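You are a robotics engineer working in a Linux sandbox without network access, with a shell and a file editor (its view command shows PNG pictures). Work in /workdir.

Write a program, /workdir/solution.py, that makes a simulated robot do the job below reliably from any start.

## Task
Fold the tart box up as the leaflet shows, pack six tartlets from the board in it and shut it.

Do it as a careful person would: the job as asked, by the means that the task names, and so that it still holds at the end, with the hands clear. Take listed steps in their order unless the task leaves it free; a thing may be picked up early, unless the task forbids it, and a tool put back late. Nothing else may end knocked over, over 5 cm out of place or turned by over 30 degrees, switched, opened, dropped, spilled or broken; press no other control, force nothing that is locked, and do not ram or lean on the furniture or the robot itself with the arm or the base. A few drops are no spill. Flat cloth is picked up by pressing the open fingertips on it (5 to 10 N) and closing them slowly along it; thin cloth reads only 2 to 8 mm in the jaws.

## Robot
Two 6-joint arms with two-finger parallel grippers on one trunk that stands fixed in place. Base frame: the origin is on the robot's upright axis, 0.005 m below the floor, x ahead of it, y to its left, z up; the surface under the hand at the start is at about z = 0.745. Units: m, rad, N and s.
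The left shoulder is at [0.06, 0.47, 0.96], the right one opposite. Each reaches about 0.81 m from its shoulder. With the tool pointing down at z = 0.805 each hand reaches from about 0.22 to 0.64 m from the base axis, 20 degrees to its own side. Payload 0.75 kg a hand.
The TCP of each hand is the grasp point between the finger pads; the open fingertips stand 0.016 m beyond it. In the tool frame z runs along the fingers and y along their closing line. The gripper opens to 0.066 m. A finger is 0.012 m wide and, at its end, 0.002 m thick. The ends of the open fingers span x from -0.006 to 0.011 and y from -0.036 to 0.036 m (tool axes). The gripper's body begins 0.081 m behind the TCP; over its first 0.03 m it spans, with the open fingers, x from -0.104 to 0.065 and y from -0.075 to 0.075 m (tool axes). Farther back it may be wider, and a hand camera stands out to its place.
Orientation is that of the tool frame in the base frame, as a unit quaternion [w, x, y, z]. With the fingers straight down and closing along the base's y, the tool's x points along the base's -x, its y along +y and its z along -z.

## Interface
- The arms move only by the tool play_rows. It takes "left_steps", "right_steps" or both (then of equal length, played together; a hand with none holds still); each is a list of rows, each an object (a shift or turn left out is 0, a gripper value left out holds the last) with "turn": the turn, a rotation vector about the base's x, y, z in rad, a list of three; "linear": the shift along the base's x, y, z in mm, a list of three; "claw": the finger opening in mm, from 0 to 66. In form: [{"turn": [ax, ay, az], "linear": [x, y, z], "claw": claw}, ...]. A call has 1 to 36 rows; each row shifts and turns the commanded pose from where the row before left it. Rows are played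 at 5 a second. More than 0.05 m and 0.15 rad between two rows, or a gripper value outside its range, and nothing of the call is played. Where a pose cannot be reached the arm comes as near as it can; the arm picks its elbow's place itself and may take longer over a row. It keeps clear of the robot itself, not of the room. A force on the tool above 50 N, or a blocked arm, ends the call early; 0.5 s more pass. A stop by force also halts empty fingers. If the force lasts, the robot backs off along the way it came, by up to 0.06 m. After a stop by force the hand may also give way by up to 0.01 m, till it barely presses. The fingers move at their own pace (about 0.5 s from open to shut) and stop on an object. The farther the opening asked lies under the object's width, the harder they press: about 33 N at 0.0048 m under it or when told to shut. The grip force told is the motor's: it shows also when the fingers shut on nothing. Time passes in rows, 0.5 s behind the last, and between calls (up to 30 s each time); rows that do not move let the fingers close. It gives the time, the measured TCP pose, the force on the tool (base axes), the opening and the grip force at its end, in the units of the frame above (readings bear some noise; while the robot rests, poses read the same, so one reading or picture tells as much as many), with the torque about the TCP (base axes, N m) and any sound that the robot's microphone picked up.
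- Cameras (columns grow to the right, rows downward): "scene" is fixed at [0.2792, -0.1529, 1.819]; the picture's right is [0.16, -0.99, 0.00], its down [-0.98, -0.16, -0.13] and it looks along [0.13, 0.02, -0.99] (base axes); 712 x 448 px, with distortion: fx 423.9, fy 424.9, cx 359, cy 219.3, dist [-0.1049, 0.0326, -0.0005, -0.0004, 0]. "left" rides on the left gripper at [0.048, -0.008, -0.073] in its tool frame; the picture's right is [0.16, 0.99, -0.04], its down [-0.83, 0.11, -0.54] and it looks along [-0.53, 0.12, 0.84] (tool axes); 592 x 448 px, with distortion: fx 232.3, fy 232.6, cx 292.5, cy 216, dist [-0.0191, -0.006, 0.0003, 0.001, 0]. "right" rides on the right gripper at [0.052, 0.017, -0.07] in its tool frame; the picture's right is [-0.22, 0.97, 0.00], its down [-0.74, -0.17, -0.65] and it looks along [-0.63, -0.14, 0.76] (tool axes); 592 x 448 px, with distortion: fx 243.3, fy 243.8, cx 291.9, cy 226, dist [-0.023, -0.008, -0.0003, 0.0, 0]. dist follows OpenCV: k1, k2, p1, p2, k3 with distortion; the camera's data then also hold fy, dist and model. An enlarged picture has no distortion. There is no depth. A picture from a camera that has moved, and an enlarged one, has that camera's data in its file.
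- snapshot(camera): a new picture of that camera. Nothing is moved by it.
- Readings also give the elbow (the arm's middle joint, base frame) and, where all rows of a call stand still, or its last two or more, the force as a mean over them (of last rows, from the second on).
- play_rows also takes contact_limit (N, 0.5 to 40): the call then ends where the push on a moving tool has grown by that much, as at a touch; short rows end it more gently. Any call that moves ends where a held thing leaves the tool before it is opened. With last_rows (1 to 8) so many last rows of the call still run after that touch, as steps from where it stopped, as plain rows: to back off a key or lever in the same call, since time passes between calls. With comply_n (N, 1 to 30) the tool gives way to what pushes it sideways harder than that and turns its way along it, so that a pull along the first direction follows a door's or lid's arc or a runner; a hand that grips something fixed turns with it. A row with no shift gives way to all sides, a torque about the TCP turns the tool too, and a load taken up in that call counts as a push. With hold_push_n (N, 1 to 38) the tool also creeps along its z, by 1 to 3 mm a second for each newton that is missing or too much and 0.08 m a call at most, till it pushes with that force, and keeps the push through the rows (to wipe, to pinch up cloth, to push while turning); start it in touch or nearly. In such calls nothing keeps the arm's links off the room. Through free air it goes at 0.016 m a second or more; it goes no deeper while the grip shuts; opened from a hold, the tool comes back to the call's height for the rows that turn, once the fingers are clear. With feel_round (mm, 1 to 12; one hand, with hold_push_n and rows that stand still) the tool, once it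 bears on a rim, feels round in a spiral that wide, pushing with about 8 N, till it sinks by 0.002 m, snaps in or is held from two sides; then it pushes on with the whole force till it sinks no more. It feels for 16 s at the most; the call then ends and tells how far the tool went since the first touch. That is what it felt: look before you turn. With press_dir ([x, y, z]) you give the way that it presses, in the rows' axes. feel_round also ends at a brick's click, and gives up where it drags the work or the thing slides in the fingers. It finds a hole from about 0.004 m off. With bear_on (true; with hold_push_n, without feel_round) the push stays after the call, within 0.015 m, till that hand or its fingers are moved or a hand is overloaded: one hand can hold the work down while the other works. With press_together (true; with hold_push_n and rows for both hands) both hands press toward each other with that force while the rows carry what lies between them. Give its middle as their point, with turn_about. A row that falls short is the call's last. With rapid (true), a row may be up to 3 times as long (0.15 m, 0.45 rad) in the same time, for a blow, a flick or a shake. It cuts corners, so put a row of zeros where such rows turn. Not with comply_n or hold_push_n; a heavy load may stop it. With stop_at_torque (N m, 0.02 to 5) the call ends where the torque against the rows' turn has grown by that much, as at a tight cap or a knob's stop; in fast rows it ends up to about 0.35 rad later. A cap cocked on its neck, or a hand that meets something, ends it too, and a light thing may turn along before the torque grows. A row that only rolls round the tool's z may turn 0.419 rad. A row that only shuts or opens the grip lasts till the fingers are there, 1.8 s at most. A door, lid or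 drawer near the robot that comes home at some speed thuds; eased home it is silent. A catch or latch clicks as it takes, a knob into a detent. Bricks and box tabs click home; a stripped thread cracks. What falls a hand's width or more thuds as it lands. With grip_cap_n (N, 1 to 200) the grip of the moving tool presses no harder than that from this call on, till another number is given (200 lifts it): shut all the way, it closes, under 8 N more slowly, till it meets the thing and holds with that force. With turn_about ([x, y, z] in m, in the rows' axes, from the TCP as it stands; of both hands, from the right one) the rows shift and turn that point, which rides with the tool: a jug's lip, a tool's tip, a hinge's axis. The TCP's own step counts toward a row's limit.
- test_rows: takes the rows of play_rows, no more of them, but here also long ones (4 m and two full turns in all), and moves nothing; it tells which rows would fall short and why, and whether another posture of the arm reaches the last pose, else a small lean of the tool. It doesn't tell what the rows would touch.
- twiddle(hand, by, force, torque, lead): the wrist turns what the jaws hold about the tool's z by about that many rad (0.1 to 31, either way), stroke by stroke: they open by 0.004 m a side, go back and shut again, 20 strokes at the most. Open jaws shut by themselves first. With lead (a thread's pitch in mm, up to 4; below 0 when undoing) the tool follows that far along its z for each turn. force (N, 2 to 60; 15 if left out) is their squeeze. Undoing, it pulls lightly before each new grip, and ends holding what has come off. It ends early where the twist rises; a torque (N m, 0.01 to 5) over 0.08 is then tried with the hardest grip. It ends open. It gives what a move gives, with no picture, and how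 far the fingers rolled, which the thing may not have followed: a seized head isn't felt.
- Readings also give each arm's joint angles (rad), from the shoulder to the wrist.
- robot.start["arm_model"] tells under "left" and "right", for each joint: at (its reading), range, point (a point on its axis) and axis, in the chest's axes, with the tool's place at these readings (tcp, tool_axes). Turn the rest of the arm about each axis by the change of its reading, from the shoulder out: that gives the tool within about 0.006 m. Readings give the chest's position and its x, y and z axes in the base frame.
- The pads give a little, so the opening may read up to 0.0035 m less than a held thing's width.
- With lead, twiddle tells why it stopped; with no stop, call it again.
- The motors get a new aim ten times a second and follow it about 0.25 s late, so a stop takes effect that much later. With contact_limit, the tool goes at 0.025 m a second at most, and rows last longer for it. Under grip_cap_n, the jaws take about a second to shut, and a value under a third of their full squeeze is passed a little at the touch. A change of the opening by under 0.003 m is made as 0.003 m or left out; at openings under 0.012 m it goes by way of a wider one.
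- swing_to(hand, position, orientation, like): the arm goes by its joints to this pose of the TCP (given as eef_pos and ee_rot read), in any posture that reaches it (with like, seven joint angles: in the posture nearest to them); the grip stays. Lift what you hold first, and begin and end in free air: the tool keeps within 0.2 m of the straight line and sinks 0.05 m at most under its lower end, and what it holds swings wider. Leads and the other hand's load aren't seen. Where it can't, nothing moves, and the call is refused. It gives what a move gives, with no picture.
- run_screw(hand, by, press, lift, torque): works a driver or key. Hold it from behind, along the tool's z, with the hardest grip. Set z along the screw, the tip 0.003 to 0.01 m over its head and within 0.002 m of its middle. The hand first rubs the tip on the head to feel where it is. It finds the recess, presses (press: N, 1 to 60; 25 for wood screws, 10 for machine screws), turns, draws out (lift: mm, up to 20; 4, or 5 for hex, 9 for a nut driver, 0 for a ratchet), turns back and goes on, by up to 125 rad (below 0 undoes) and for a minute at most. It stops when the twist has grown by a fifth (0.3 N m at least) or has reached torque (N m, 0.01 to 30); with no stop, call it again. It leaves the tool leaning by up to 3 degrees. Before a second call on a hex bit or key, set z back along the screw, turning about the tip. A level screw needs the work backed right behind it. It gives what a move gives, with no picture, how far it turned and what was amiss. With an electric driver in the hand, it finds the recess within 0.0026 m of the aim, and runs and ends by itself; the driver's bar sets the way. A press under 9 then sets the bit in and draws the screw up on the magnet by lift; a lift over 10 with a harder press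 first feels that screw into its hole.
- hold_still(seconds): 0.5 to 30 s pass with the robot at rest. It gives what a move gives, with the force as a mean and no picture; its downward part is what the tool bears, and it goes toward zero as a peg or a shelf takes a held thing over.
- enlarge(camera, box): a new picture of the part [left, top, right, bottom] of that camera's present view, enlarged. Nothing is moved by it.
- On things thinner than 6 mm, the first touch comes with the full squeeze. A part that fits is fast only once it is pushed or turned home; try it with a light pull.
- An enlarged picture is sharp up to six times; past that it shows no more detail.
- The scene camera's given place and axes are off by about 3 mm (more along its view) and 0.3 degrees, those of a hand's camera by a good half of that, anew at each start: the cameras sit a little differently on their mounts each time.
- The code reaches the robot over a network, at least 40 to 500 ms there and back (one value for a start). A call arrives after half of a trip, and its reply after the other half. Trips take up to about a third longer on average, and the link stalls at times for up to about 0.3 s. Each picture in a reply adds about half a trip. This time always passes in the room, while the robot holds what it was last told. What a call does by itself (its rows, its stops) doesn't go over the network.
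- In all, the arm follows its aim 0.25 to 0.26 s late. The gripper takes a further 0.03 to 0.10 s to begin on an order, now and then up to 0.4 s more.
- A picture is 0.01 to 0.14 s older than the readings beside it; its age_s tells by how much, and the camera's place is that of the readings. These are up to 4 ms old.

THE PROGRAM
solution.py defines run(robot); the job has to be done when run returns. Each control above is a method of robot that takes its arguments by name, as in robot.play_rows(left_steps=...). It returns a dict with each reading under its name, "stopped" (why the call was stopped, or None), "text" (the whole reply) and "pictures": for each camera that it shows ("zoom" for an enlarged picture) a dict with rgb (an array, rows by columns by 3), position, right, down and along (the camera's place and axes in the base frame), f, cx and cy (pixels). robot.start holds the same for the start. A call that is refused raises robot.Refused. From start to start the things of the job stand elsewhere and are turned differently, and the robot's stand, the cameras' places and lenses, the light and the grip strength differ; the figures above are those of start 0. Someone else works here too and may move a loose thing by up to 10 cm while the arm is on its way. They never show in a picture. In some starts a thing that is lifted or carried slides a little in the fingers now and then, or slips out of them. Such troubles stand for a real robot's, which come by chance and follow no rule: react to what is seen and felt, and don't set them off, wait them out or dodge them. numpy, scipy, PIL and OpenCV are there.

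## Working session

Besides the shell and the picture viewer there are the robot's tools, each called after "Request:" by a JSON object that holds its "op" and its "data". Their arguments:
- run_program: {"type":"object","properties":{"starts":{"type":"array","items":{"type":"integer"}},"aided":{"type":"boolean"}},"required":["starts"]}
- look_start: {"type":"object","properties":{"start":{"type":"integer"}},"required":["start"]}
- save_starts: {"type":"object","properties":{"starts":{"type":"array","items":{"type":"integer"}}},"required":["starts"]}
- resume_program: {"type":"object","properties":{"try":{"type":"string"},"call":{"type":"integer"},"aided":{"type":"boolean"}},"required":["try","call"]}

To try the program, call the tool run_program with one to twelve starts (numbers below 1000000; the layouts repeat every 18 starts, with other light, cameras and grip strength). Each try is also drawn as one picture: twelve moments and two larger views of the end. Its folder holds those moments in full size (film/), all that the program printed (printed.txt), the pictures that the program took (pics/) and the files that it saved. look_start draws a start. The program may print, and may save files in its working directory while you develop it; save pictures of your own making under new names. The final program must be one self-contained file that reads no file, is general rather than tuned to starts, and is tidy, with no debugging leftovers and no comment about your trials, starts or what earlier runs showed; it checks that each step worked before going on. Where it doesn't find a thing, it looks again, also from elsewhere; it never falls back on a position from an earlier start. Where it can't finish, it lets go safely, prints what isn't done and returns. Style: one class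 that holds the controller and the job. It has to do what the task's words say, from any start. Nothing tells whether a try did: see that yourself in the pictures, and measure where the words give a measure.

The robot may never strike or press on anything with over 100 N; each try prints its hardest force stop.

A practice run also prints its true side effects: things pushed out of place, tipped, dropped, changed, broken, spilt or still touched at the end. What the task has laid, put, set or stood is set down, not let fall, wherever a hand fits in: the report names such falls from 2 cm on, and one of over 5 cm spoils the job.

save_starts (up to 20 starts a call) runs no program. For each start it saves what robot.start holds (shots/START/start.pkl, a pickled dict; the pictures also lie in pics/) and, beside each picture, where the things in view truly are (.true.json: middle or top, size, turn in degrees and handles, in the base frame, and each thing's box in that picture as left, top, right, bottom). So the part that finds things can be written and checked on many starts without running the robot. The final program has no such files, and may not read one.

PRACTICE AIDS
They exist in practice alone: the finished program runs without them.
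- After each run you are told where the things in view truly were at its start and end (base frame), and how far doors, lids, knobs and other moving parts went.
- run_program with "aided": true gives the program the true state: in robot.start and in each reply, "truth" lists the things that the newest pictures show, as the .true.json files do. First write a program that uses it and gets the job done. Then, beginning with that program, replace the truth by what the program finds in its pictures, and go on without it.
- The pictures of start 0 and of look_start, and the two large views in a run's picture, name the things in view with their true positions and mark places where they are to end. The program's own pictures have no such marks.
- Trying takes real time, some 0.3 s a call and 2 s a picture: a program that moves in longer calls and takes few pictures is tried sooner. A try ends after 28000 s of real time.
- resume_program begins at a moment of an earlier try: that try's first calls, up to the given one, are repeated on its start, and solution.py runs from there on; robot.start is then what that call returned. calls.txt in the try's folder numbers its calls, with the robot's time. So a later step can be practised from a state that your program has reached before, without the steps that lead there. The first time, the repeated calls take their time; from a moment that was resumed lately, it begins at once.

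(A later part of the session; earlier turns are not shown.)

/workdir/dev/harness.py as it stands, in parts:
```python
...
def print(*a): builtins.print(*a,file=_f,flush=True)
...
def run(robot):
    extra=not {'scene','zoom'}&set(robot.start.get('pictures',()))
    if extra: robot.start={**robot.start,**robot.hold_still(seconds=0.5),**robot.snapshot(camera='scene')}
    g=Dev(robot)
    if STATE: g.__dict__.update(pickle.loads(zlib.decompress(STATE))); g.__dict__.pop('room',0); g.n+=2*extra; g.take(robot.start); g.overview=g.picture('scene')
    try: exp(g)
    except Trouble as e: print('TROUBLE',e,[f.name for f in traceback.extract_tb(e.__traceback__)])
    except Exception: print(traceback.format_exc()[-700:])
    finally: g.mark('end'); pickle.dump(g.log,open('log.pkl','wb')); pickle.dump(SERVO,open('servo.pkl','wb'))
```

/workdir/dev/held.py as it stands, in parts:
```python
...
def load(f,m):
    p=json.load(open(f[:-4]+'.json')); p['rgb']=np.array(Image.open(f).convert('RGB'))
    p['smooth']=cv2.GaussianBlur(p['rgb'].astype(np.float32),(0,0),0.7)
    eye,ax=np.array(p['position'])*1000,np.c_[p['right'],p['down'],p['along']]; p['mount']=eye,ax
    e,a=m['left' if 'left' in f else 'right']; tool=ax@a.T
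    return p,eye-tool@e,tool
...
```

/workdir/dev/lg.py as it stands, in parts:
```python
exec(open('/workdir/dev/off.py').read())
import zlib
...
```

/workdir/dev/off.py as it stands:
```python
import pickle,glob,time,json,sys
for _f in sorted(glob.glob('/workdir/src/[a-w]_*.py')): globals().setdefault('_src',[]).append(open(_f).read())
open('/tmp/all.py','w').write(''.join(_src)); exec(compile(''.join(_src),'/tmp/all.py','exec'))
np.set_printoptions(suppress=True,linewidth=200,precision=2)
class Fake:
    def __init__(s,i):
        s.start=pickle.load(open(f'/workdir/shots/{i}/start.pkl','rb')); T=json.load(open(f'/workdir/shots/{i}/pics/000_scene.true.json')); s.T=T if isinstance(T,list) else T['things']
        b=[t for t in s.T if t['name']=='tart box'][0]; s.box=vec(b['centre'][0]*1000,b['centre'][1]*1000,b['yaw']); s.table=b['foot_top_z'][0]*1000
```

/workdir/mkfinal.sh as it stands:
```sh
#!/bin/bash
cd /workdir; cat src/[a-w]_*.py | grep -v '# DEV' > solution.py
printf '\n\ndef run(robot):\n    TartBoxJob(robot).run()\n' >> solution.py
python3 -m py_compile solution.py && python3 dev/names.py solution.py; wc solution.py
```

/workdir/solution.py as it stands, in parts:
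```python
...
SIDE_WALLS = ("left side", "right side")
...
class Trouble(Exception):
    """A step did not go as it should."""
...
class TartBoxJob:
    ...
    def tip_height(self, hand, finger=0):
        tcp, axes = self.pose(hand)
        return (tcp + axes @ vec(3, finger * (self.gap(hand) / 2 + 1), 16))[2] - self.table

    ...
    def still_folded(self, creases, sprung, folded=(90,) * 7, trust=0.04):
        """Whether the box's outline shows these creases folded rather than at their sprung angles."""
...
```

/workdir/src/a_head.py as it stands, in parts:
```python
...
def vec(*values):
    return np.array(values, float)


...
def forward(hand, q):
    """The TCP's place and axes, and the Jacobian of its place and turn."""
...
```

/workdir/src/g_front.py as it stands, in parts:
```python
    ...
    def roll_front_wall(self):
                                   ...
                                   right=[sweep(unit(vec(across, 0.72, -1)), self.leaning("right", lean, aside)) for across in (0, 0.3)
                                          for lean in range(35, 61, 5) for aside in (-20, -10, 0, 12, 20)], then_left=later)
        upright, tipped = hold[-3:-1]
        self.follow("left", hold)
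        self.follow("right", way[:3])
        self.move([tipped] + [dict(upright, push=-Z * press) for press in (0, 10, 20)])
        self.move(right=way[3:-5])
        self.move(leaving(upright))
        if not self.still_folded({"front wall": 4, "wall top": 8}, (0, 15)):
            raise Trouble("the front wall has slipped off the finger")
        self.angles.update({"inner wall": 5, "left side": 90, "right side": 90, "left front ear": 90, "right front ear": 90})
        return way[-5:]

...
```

```bash
cd /workdir && python3 - <<'EOF'
import glob,re
for f in sorted(glob.glob('runs/1[0-4]*/out.txt')):
    L=open(f).read().split('\n')
    for i,l in enumerate(L):
        m=re.match(r'\d+ roll_front_wall: R\((\S+) (\S+) (\S+)\)',l)
        if m and float(m.group(2))>-80:
            fw=re.search(r'fw=(\S+)',l); wt=re.search(r'wt=(\S+)',l); F=re.search(r'F\(.*?\)',l)
            print(f.split('/')[1][:3]+'/'+f.split('/')[1][9:], m.group(2),m.group(3),F.group(0),fw and fw.group(1),wt and wt.group(1),end=' | ')
EOF
sed -n 100,340p src/c_ctl.py
```

```text
102/19 -57.0 53.1 F(-2 -4 11) 91 78 | 102/20 -65.9 31.4 F(-4 -8 4) 1 36 | 102/22 -56.6 53.4 F(1 -3 10) 90 76 | 102/26 -58.8 49.9 F(1 -1 8) 88 86 | 102/28 -58.1 51.5 F(-0 -2 10) 86 81 | 102/31 -57.4 49.7 F(1 -2 9) 89 84 | 105/38 -58.6 46.7 F(-2 -6 8) 86 93 | 105/39 -55.9 53.1 F(-2 -3 10) 90 74 | 105/41 -57.4 50.3 F(-2 -4 13) 90 86 | 105/42 -57.8 55.5 F(1 -1 11) 90 72 | 105/43 -58.3 50.3 F(-0 -2 9) 88 81 | 105/44 -56.0 56.6 F(1 -2 13) 91 72 | 105/45 -58.1 52.6 F(-2 -3 11) 90 80 | 105/47 -56.3 57.8 F(-5 -7 10) 91 68 | 105/48 -58.3 53.4 F(-2 -6 12) 91 78 | 105/49 -56.6 55.8 F(-0 -1 12) 90 70 | 105/51 -56.2 54.9 F(-1 -3 10) 90 71 |     return np.interp(room, (-100, 0, 25, 70), (3000, 110, 22, 0))


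class TartBoxJob:
    def __init__(self, robot):
        self.robot = robot
        self.reading = robot.start
        self.errors = {hand: np.zeros(15) for hand in HANDS}    # joint zeros, base shift, camera shift and turn
        self.commanded = {hand: self.read_pose(hand) for hand in HANDS}
        self.wanted = {hand: self.pose(hand) for hand in HANDS}
        self.claw = {hand: None for hand in HANDS}
        self.push = {hand: np.zeros(3) for hand in HANDS}
        self.lead = {hand: np.outer((1, -1), JOINT_STICTION) for hand in HANDS}    # of the command, going up and down
        self.heading = {hand: np.zeros(6) for hand in HANDS}
        self.vigour = dict.fromkeys(HANDS, 1.0)                 # the share of a wanted push that is given
        self.clicks = 0
        self.table = 745.0
        self.overview = self.picture("scene", robot.start)
        self.parking = {hand: self.parking_place(hand) for hand in HANDS}
        self.box = np.zeros(3)                                  # x, y, yaw
        self.angles = dict.fromkeys(CREASES, 0.0)
        self.heights = np.zeros(GRID.shape[:2])                 # of what else stands on the table
        self.support = self.board = np.zeros(GRID.shape[:2], np.uint8)
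        self.filled = np.zeros(len(SEATS), bool)
        self.tartlet_grip, self.last_held = LIGHT_GRIP, True

    # ---- Arms

    def call(self, control, **arguments):
        reply = getattr(self.robot, control)(**arguments)
        if "left_eef_pos" in reply:
            self.reading = reply
            self.clicks += "".join(re.findall("heard.*", reply["text"])).count("click")
        return reply

    def read_pose(self, hand):
        w, x, y, z = self.reading[hand + "_ee_rot"]
        return np.array(self.reading[hand + "_eef_pos"]) * 1000, Rotation.from_quat([x, y, z, w]).as_matrix()

    def motors(self, hand):
        coarse = np.delete(self.reading[hand + "_joint angles"], 2) * JOINT_SIGN[hand]
        fine = inverse(hand, *self.read_pose(hand))
        return fine if fine is not None and abs(fine - coarse).max() < 0.02 else coarse

    def pose(self, hand, motors=None, errors=None):
        """Where the TCP truly is."""
        errors = self.errors[hand] if errors is None else errors
        tcp, axes = forward(hand, (self.motors(hand) if motors is None else motors) + np.radians(errors[:6]))[:2]
        return tcp + errors[6:9], axes

    def lag(self, hand):
        """How far the hand is short of where it is wanted, in the box's axes."""
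        return (self.wanted[hand][0] - self.pose(hand)[0]) @ self.box_frame()[1]

    def gap(self, hand):
        return float(np.clip(self.reading[hand + "_finger_gap"] * 1000, 0, 66))

    def tip_height(self, hand, finger=0):
        tcp, axes = self.pose(hand)
        return (tcp + axes @ vec(3, finger * (self.gap(hand) / 2 + 1), 16))[2] - self.table

    def joints(self, hand, tcp, axes, margin=0.0):
        """The motor angles that truly give this pose, or None where the arm can't take it."""
        q = inverse(hand, tcp - self.errors[hand][6:9], axes)
        if q is None:
            return None
        q = q - np.radians(self.errors[hand][:6])
        return q if (q > JOINT_LOW + margin).all() and (q < JOINT_HIGH - margin).all() else None

    def shortfall(self, hand, point, margin=0.0):
        """How much too near the plinth or the things on the table the hand comes at a waypoint."""
        q = self.joints(hand, point["tcp"], point["axes"], margin)
        if q is None:
            return BEYOND_REACH
        tcp, axes = self.command(hand, q, point["push"])
        hulls = np.r_[point["tcp"] + HAND_HULL @ point["axes"].T, tcp + HAND_HULL @ axes.T]
        plinth = np.minimum(PLINTH_EDGE + 40 * margin - hulls[:, 0], PLINTH_TOP - hulls[:, 2])
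        return max(plinth.max(), (5 + 60 * margin - self.headroom(point)) / 3, 0.0)

    def headroom(self, point):
        """How far the hand, but for its fingertips, is above the things on the table."""
        hull = point["tcp"] + HAND_HULL[2:] @ point["axes"].T
        return (hull[:, 2] - self.table - on_grid(self.heights, hull)).min()

    def can_reach(self, hand, point, margin=0.15):
        return not self.shortfall(hand, point, margin)

    def effort(self, hand, way):
        """How awkward a way is: out of reach, near the arm's limits, much leaning, or much turning of the wrist."""
        shortfall = max(self.shortfall(hand, point) for point in way)
        if shortfall == BEYOND_REACH:
            return 20 * BEYOND_REACH
        swings = abs(np.diff([self.motors(hand)] + [self.joints(hand, point["tcp"], point["axes"]) for point in way], axis=0))
        if (swings[1:] > 1.5).any():
            return 10 * BEYOND_REACH
        tight = (not all(self.can_reach(hand, point) for point in way)) + np.interp(min(map(self.headroom, way)), (5, 14), (2, 0))
        lean = sum(np.hypot(*point["axes"][:2, 2]) for point in (way[0], way[-1]))
        return 100 * bool(shortfall) + 20 * (shortfall + tight + lean) + 3 * swings[0].max()

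    def best_ways(self, then_left=(), **choices):
        """Of several ways for one hand or both: those of least effort that keep the hands apart."""
        ways = [choices.get(hand) or [[dict(tcp=self.wanted[hand][0], axes=self.wanted[hand][1], push=self.push[hand])]] for hand in HANDS]
        cost = np.add.outer(*([self.effort(hand, way) for way in own] for hand, own in zip(HANDS, ways)))
        best = np.unravel_index((cost + crowding(*ways) + (crowding([then_left], ways[1]) if then_left else 0)).argmin(), cost.shape)
        room = [round(room_between(hand_balls(w), hand_balls(ways[1][best[1]]))) for w in (ways[0][best[0]], then_left) if w]  # DEV
        if cost[best] > 100 or min(room) < 10: print("plan", round(cost[best]), *room)  # DEV
        if cost[best] >= 10 * BEYOND_REACH:
            raise Trouble("the box is out of reach")
        chosen = [own[k] for hand, own, k in zip(HANDS, ways, best) if hand in choices]
        return chosen if len(chosen) > 1 else chosen[0]

    def command(self, hand, q, push):
        """The pose to command so that the joints come to q, allowing for their sag, their friction and the push wanted."""
        lead = (self.lead[hand] * (1 + np.outer((1, -1), self.heading[hand]))).mean(0)
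        if push.any():
            tcp, _, spins, pivots = forward(hand, q)
            levers, force = np.cross(spins, tcp - pivots), np.linalg.norm(push)
            friction = np.linalg.solve(np.c_[levers, spins], lead * JOINT_STIFFNESS)[:3] @ push / force
            lead = lead + levers @ push * np.clip((HARDEST_PUSH - friction) / force, 0.5, 1) * self.vigour[hand] / JOINT_STIFFNESS
        return forward(hand, np.clip(q - gravity_sag(hand, q) + lead, JOINT_LOW + 0.01, JOINT_HIGH - 0.03))[:2]

    def play(self, commands, options):
        """Play as many of the commands (for each hand: place, axes, opening) as one call takes. Returns the rest, and why it stopped."""
        rows, done = {hand + "_steps": [] for hand in commands[0]}, []
        for number, command in enumerate(commands):
            steps = {hand: (tcp - self.commanded[hand][0], rotvec(axes @ self.commanded[hand][1].T)) for hand, (tcp, axes, _) in command.items()}
            count = int(max(max(np.linalg.norm(shift) / 49, np.linalg.norm(spin) / 0.148) for shift, spin in steps.values())) + 1
            if len(done) + count > 36:
                break
            for hand, (tcp, axes, claw) in command.items():
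                row = {"linear": list(steps[hand][0] / count), "turn": list(steps[hand][1] / count)}
                rows[hand + "_steps"] += [row if claw in (None, self.claw[hand]) else dict(row, claw=claw)] + [row] * (count - 1)
                self.commanded[hand], self.claw[hand] = (tcp, axes), claw
            done += [number] * count
        reply = self.call("play_rows", **rows, **options)
        if reply["stopped"] or "out of reach" in reply["text"]:
            self.wake(*commands[0])
        if not reply["stopped"]:
            return commands[done[-1] + 1:], None
        row = re.search(r"stopped in row (\d+)", reply["text"])
        return commands[done[:int(row[1]) if row else None][-1]:], reply["stopped"]

    def path(self, hand, way):
        """Joint angles, opening and push, row by row. A waypoint with no speed is reached by the joints' own way."""
        (tcp, axes), push = self.wanted[hand], self.push[hand]
        q = self.joints(hand, tcp, axes, -JOINT_GIVE)
        steps = [(self.motors(hand) if q is None else q, self.claw[hand], push)]
        for point in way:
            begin, q0 = tcp + axes @ point["tip"], steps[-1][0]
            shift, spin = point["tcp"] + point["axes"] @ point["tip"] - begin, rotvec(point["axes"] @ axes.T)
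            q1 = self.joints(hand, point["tcp"], point["axes"], -JOINT_GIVE)
            if q1 is None:
                raise Trouble(f"the {hand} arm can't reach there")
            if point["speed"]:
                count = int(max(np.linalg.norm(shift) / point["speed"], np.linalg.norm(spin) / 0.1)) + 1
            else:
                count = int(max(np.linalg.norm(shift) / 40, np.linalg.norm(spin) / 0.13, abs(q1 - q0).max() / 0.18)) + 1
            eased = point is way[-1] and np.linalg.norm(shift) > 8 * count
            for part in np.r_[1:count, [count - 0.4, count - 0.1] if eased else [], count] / count:
                now = turn(spin * part) @ axes
                q = self.joints(hand, begin + shift * part - now @ point["tip"], now, -JOINT_GIVE) if point["speed"] else q0 + (q1 - q0) * part
                if q is None or abs(q - steps[-1][0]).max() > 1:
                    raise Trouble(f"the {hand} arm can't follow that way")
                steps.append((q, point["claw"], push + (point["push"] - push) * part))
            tcp, axes, push = point["tcp"], point["axes"], point["push"]
        return steps

    def move(self, left=(), right=(), carrying=False, **options):
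        """Take one hand or both through waypoints."""
        ways = {hand: list(way) for hand, way in zip(HANDS, (left, right)) if len(way)}
        paths = {hand: self.path(hand, way) for hand, way in ways.items()}
        tracks = {hand: [] for hand in ways}
        for hand, path in paths.items():
            if path[-1][1] != path[-2][1]:
                path.append(path[-1])
            # The fingers answer a row sooner than the arm does, so they are told a row later.
            for (q_before, claw, _), (q, _, push) in zip(path, path[1:]):
                self.heading[hand] = np.clip(self.heading[hand] + (q - q_before) / 0.002, -1, 1)
                tracks[hand].append((*self.command(hand, q, push), claw))
            last = ways[hand][-1]
            self.wanted[hand], self.push[hand] = (last["tcp"], last["axes"]), last["push"]
        commands = [{hand: track[min(k, len(track) - 1)] for hand, track in tracks.items()} for k in range(max(map(len, tracks.values()), default=0))]
        stops = 0
        while commands:
            commands, why = self.play(commands, options)
            stops += bool(why)
            # Card that parts from a finger while it is being folded stops a call too; the fold then goes on.
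            if why and (carrying or stops > 4 or "left the tool" not in why):
                for hand in ways:
                    self.wanted[hand], self.push[hand] = self.pose(hand), np.zeros(3)
                    self.vigour[hand] *= 0.85 if "force" in why else 1
                raise Trouble(why)
        for hand in ways:
            felt = np.linalg.norm(self.reading[hand + "_contact_force"])
            self.vigour[hand] = max(self.vigour[hand] * min((HARDEST_PUSH - 5) / (felt + 0.1), 1), 0.7)

    def settle(self, hand, way, within=1.5, **options):
        """Move through free air, then nudge the joints that friction has left off their aim."""
        for _ in range(4):
            self.move(**{hand: way}, **options)
            off = self.joints(hand, *self.wanted[hand], -JOINT_GIVE) - self.motors(hand)
            heading, usual = self.heading[hand], np.outer((1, -1), JOINT_STICTION)
            learnt = np.array([heading == 1, heading == -1]) * off * np.where(off * heading > 0, 0.7, 0.4)
            self.lead[hand] = np.clip(self.lead[hand] + learnt, usual - 0.012, usual + 0.012)
            if np.linalg.norm(self.pose(hand)[0] - self.wanted[hand][0]) < within:
                return
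            self.heading[hand], way = np.where(abs(off) > 0.001, np.sign(off), 0), way[-1:]

    def here(self, hand):
        tcp, axes = self.wanted[hand]
        return waypoint(tcp + axes @ vec(3, 0, 16), axes, self.gap(hand) if self.claw[hand] is None else self.claw[hand])

    def aloft(self, hand, point):
        """The waypoint raised clear of the box and the plinth, and drawn towards the shoulder as far as the arm needs it."""
        top = self.table + max(place_points(panel_frames(self.angles), RIM_PANEL, RIM_POINT)[:, 2].max(), 50)
        hull = point["tcp"] + HAND_HULL @ point["axes"].T
        tcp = point["tcp"] + Z * max((np.maximum(top, PLINTH_TOP * (hull[:, 0] < PLINTH_EDGE + 10)) + 35 - hull[:, 2]).max(), 0)
        for back in range(0, 100, 8):
            nearer = tcp + unit((SHOULDER[hand] - tcp + HAND * point["axes"][:, 2]) * (1, 1, 0)) * back
            q = self.joints(hand, nearer, point["axes"])
            if q is not None and q[2] > JOINT_LOW[2] + 0.1:
                return dict(point, tcp=nearer, push=np.zeros(3), speed=0)
        return dict(point, speed=0)

    def route(self, hand, point):
        """The way to a waypoint over everything that lies on the table."""
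        ends = [self.aloft(hand, self.here(hand)), self.aloft(hand, point)]
        first, last = (self.joints(hand, end["tcp"], end["axes"]) for end in ends)
        if first is None or last is None:
            return [ends[1], dict(point, speed=0)]
        middle = np.linspace(first, last, int(abs(last - first).max() / 0.7) + 2)
        # The arm swivels in that half of the way in which it is drawn in.
        middle[:, 0] = np.interp(np.linspace(0, 2, len(middle)) - (last[2] > first[2]), (0, 1), (first[0], last[0]))
        middle = [self.pose(hand, q) for q in middle[1:-1]]
        return [ends[0], *(self.aloft(hand, dict(ends[1], tcp=tcp, axes=axes)) for tcp, axes in middle), ends[1], dict(point, speed=0)]

    def travel(self, hand, point):
        self.move(**{hand: self.route(hand, point) + [point]})

    def approach(self, hand, way, within=2.5):
        """Come to rest at the second waypoint of a way, by way of the first."""
```

```bash
cd /workdir; cat > /tmp/t.py <<'EOF'
exec(open('/workdir/dev/off.py').read())
import re, builtins
for f in sorted(glob.glob('runs/1[0-6]*/servo.pkl')):
    try: S=pickle.load(open(f,'rb'))
    except Exception: continue
    txt=open(f.replace('servo.pkl','out.txt')).read()
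    for e in S:
        if e[1]=='roll_front_wall' and e[2]=='right' and e[7].any() and e[3] is not None:
            tip=lambda q:(lambda t,a:t+a@vec(3,-21,16))(*forward('right',q)[:2])
            d=tip(e[4])-tip(e[3])
            after=[l for l in txt.split('\n') if re.match(r'\d+ ',l) and int(l.split()[0])>=e[0] and int(l.split()[0])<=e[0]+6]
            fw=re.findall(r' fw=(\S+)',' '.join(after))
            builtins.print(f[5:8]+'/'+f.split('/')[1][9:],'%.0f'%(50+d[2]),fw[:1],end=' | ')
EOF
OMP_NUM_THREADS=1 python3 /tmp/t.py
```

```text
102/19 53 ['91'] | 102/20 31 ['1'] | 102/22 53 ['90'] | 102/26 49 ['88'] | 102/28 51 ['86'] | 102/31 49 ['89'] | 105/38 46 ['86'] | 105/39 53 ['90'] | 105/41 50 ['90'] | 105/42 55 ['90'] | 105/43 49 ['88'] | 105/44 56 ['91'] | 105/45 52 ['90'] | 105/47 58 ['91'] | 105/48 53 ['91'] | 105/49 55 ['90'] | 105/51 54 ['90'] | 110/101 53 ['90'] | 110/119 52 ['91'] | 110/121 56 ['91'] | 110/127 54 ['91'] | 110/142 51 ['91'] | 110/36 57 ['0'] | 110/38 49 ['86'] | 110/43 50 ['90'] | 110/45 51 ['90'] | 110/47 59 ['91'] | 110/48 53 ['90'] | 111/102 51 ['90'] | 111/119 56 ['91'] | 111/142 53 ['88'] | 111/146 53 ['91'] | 111/152 52 ['89'] | 111/156 53 ['90'] | 111/156 51 ['65'] | 111/156 53 ['42'] | 111/158 54 ['88'] | 111/177 53 ['87'] | 111/36 49 ['89'] | 111/52 54 ['88'] | 111/53 51 ['86'] | 111/58 48 ['85'] | 116/156 53 ['91'] | 122/200 53 ['90'] | 122/201 54 ['88'] | 122/202 55 ['91'] | 122/203 52 ['87'] | 122/203 48 ['91'] | 122/204 53 ['90'] | 122/205 50 ['89'] | 122/206 52 ['90'] | 122/207 54 ['91'] | 122/208 53 ['88'] | 122/209 55 ['91'] | 122/210 53 ['88'] | 122/211 55 ['92'] | 136/207 53 ['91'] | 136/208 53 ['91'] | 136/212 53 ['91'] | 136/213 55 ['91'] | 136/214 27 [] | 136/214 28 [] | 136/214 28 [] | 136/215 54 ['91'] | 136/216 51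 ['91'] | 136/217 57 ['91'] | 136/218 54 ['91'] | 136/219 56 ['90'] | 136/221 55 ['91'] | 138/202 61 ['91'] | 138/207 55 ['90'] | 138/213 55 ['91'] | 138/214 57 ['91'] | 138/217 55 ['91'] | 138/220 64 ['91'] | 138/222 51 ['91'] | 138/223 52 ['91'] | 138/224 54 ['91'] | 138/225 54 ['90'] | 138/226 45 [] | 138/226 44 ['0'] | 138/226 44 [] | 138/227 51 ['91'] | 139/202 57 ['90'] | 139/207 55 ['90'] | 139/226 54 ['82'] | 139/227 52 ['90'] | 139/228 52 ['91'] | 139/229 51 ['91'] | 139/230 55 ['89'] | 139/231 54 ['85'] | 139/232 51 ['86'] | 139/233 54 ['91'] | 139/234 51 ['90'] | 139/235 51 ['90'] | 154/301 52 ['86'] | 154/303 53 ['90'] | 154/308 52 ['89'] | 154/309 50 ['91'] | 154/312 53 ['90'] | 154/313 52 ['88'] | 154/314 55 ['89'] | 154/315 54 ['89'] | 154/315 49 ['77'] | 154/315 48 ['76'] | 154/316 52 ['91'] | 154/317 53 ['85'] | 155/301 52 ['83'] | 155/309 51 ['90'] | 155/312 53 ['91'] | 155/315 51 ['90'] | 155/317 51 ['89'] | 155/318 54 ['91'] | 155/319 53 ['91'] | 155/320 52 ['87'] | 155/321 54 ['87'] | 155/322 52 ['90'] | 155/323 56 ['87'] | 155/324 50 ['90'] | 157/312 53 ['90'] | 157/325 53 ['91'] | 157/326 53 ['91'] | 157/327 53 ['90'] | 157/328 53 ['87'] | 157/329 50 ['90'] | 157/330 53 ['90'] | 157/331 50 ['83'] | 157/332 52 ['89'] | 157/333 50 ['90'] | 157/334 52 ['85'] | 157/335 58 ['91'] | 161/312 54 ['90'] | 161/403 54 ['88'] | 161/405 54 ['91'] | 161/406 54 ['88'] | 161/409 55 ['91'] | 161/411 52 ['90'] | 161/412 51 ['91'] | 161/413 54 ['91'] | 162/312 51 ['90'] | 162/330 53 ['90'] | 162/409 55 ['90'] | 162/412 52 ['91'] | 162/413 53 ['91'] | 162/414 51 ['86'] | 162/415 52 ['90'] | 162/416 56 ['91'] | 
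```

```bash
cd /workdir && python3 - <<'EOF'
p='src/g_front.py'; s=open(p).read()
old='''        if not self.still_folded({"front wall": 4, "wall top": 8}, (0, 15)):
            raise Trouble("the front wall has slipped off the finger")
        self.angles.update({"inner wall": 5, "left side": 90, "right side": 90, "left front ear": 90, "right front ear": 90})
'''
new='''        # The rolled wall bears the fingertip higher than a bare ear would; where that is in doubt, the picture decides.
        if self.tip_height("right", -1) < 48 and not self.still_folded({"front wall": 4, "wall top": 8}, (0, 15)):
            raise Trouble("the front wall has slipped off the finger")
        self.angles.update(dict.fromkeys(("front wall", "wall top", *SIDE_WALLS, "left front ear", "right front ear"), 90))
        self.angles["inner wall"] = 5
'''
assert old in s; open(p,'w').write(s.replace(old,new))
EOF
grep -n "^SIDE_WALLS\|^FRONT_ANGLES\|^FRONT_SPRUNG" src/*.py; ./mkfinal.sh && cp solution.py final_v4.py; diff final_v2.py final_v4.py | head -150
```

```text
src/a_head.py:119:FRONT_ANGLES = {"front wall": 8, "wall top": 15, "inner wall": 15, "left side": 5, "right side": 5, "left front ear": 5, "right front ear": 5}
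src/a_head.py:120:FRONT_SPRUNG = (46, 40, 10, 75, 75, 85, 85)
src/a_head.py:122:SIDE_WALLS = ("left side", "right side")
undefined globals: set()
undefined self attrs: set()
unused methods: {'run'}
unused globals: {'run'}
  1816  12486 101784 solution.py
337c337,338
< TARTLET_GRIP = 44.0     # the opening at which the fingers hold a tartlet without denting it
---
> LIGHT_GRIP = 44.0       # the opening at which the fingers hold a tartlet without denting it
> FIRM_GRIP = 42.0        # for tartlets that keep slipping out
374c375
<                      for across in (-1, 0, 1) for side in (-1, 1) for half in (point["claw"] / 2, TARTLET_GRIP / 2)])
---
>                      for across in (-1, 0, 1) for side in (-1, 1) for half in (point["claw"] / 2, LIGHT_GRIP / 2)])
414a416
>         self.tartlet_grip, self.last_held = LIGHT_GRIP, True
1297c1299,1300
<         if not self.still_folded({"front wall": 4, "wall top": 8}, (0, 15)):
---
>         # The rolled wall bears the fingertip higher than a bare ear would; where that is in doubt, the picture decides.
>         if self.tip_height("right", -1) < 48 and not self.still_folded({"front wall": 4, "wall top": 8}, (0, 15)):
1299c1302,1303
<         self.angles.update({"inner wall": 5, "left side": 90, "right side": 90, "left front ear": 90, "right front ear": 90})
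---
>         self.angles.update(dict.fromkeys(("front wall", "wall top", *SIDE_WALLS, "left front ear", "right front ear"), 90))
>         self.angles["inner wall"] = 5
1510c1514
<         """The hand, the tartlet and the way of least effort to bring one of the movable tartlets to the goal."""
---
>         """The least effort to bring one of the movable tartlets to the goal, with its hand, tartlet and way. A hand that leans far holds badly."""
1517c1521
<             return effort + np.interp(finger_room(point, np.r_[tops, rim]), (-20, -2, 3, 10), (600, 60, 15, 0))
---
>             return effort + 1.5 * max(abs(lean) - 18, 0) + np.interp(finger_room(point, np.r_[tops, rim]), (-20, -2, 3, 10), (600, 90, 15, 0))
1523c1527
<             if end_cost < min([200] + [plan[0] for plan in plans]):
---
>             if end_cost < min([240] + [plan[0] for plan in plans]):
1533,1535c1537,1539
<             if total < 250 + 250 * inside[k] and self.effort(hand, way) < 100:
<                 return hand, tartlets[k], way
<         return None
---
>             if total < 320 + 220 * inside[k] and self.effort(hand, way) < 100:
>                 return total, (hand, tartlets[k], way)
>         return np.inf, None
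1547c1551,1557
<         """Whether a tartlet shows between the fingers, other than one that stands below them."""
---
>         """Whether the fingers feel a tartlet, or else whether what shows between them rises with the hand."""
>         def pattern(image):
>             detail = dict(picture, smooth=image - cv2.GaussianBlur(image, (0, 0), 3))
>             return self.top_view(detail, middle[2] - self.table, middle[:2] + np.multiply.outer(np.arange(4, 13), ring)).sum(2).ravel()
> 
>         if self.reading[hand + "_grip_force"] > 0.5:
>             return True
1549,1552c1559,1561
<         middle, ring = tcp + axes @ vec(3, 0, 5.5) + Z * 3, np.c_[cos(np.arange(0, 360, 20)), sin(np.arange(0, 360, 20))]
<         view = self.top_view(picture, middle[2] - self.table, middle[:2] + np.multiply.outer((4, 8, 12), ring))
<         below = self.filling_fit(picture, CARD if self.in_box(middle[None])[0] else BOARD, middle[None], 50)[1][25:-25, 25:-25]
<         return below.max() < FILLING_FIT and (np.median(yellowness(view)) > 0.23 or self.reading[hand + "_grip_force"] > 1.5)
---
>         middle, ring = tcp + axes @ vec(3, 0, 5.5) + Z * 3, np.c_[cos(np.arange(0, 360, 5)), sin(np.arange(0, 360, 5))]
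>         self.move(**{hand: [shifted(self.here(hand), Z * 20, speed=5)]})
>         return np.corrcoef(pattern(picture["smooth"]), pattern(self.picture(hand)["smooth"]))[0, 1] > 0.4
1555c1564
<         """Move with a tartlet. So light a grip is at times felt as lost, so the camera decides whether it is."""
---
>         """Move with a tartlet. So light a grip is at times reported as lost, so check whether it is."""
1561c1570
<                 self.move(**{hand: [shifted(self.here(hand), Z * max(45 - self.tip_height(hand), 0), claw=TARTLET_GRIP, speed=5)]})
---
>                 self.move(**{hand: [shifted(self.here(hand), Z * max(45 - self.tip_height(hand), 0), claw=self.tartlet_grip, speed=5)]})
1586c1595
<         way = [dict(point, claw=TARTLET_GRIP) for point in way]
---
>         way = [dict(point, claw=self.tartlet_grip) for point in way]
1593a1603,1607
>         else:
>             print("A tartlet slipped out of the fingers.")
>             if not self.last_held:
>                 self.tartlet_grip = FIRM_GRIP
>         self.last_held = held
1599,1600c1613,1614
<     def pass_on(self, tartlets, movable):
<         """Set a tartlet down on the part of the board that the other hand reaches."""
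---
>     def plan_relay(self, tartlets, movable, goal, yaws, most_effort):
>         """A transfer to a spot on the board from which the way to the goal is easier, or None."""
1604,1609c1618,1623
<             plan = self.plan_transfer(tartlets, movable, np.r_[spot, BOARD], range(0, 360, 30))
<             if plan:
<                 self.transfer(*plan)
<                 self.park(plan[0])
<                 return
<         raise Trouble("no tartlet is in reach")
---
>             then = np.r_[tartlets[~(movable & self.in_box(tartlets))], [(*spot, BOARD)]]
>             if self.plan_transfer(then, np.arange(len(then)) == len(then) - 1, goal, yaws)[0] < most_effort:
>                 effort, plan = self.plan_transfer(tartlets, movable, then[-1], range(0, 360, 30))
>                 if effort < most_effort:
>                     return plan
>         return None
1625,1629c1639,1646
<             astray = loose & self.in_box(tartlets)
<             plan = self.plan_transfer(tartlets, astray if astray.any() else loose, seats[seat], self.box[2] + vec(0, 180))
<             if plan:
<                 self.filled[seat] = self.transfer(*plan, axes @ X * 6 * np.sign(SEATS[seat, 0]))
<                 self.park(plan[0])
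---
>             astray, yaws = loose & self.in_box(tartlets), self.box[2] + vec(0, 180)
>             movable = astray if astray.any() else loose
>             effort, direct = self.plan_transfer(tartlets, movable, seats[seat], yaws)
>             relay = effort > 85 and self.plan_relay(tartlets, movable, seats[seat], yaws, effort - 25)
>             if relay:
>                 self.transfer(*relay)
>             elif direct:
>                 self.filled[seat] = self.transfer(*direct, axes @ X * 6 * np.sign(SEATS[seat, 0]))
1631c1648,1649
<                 self.pass_on(tartlets, loose)
---
>                 raise Trouble("no tartlet is in reach")
>             self.park((relay or direct)[0])
```

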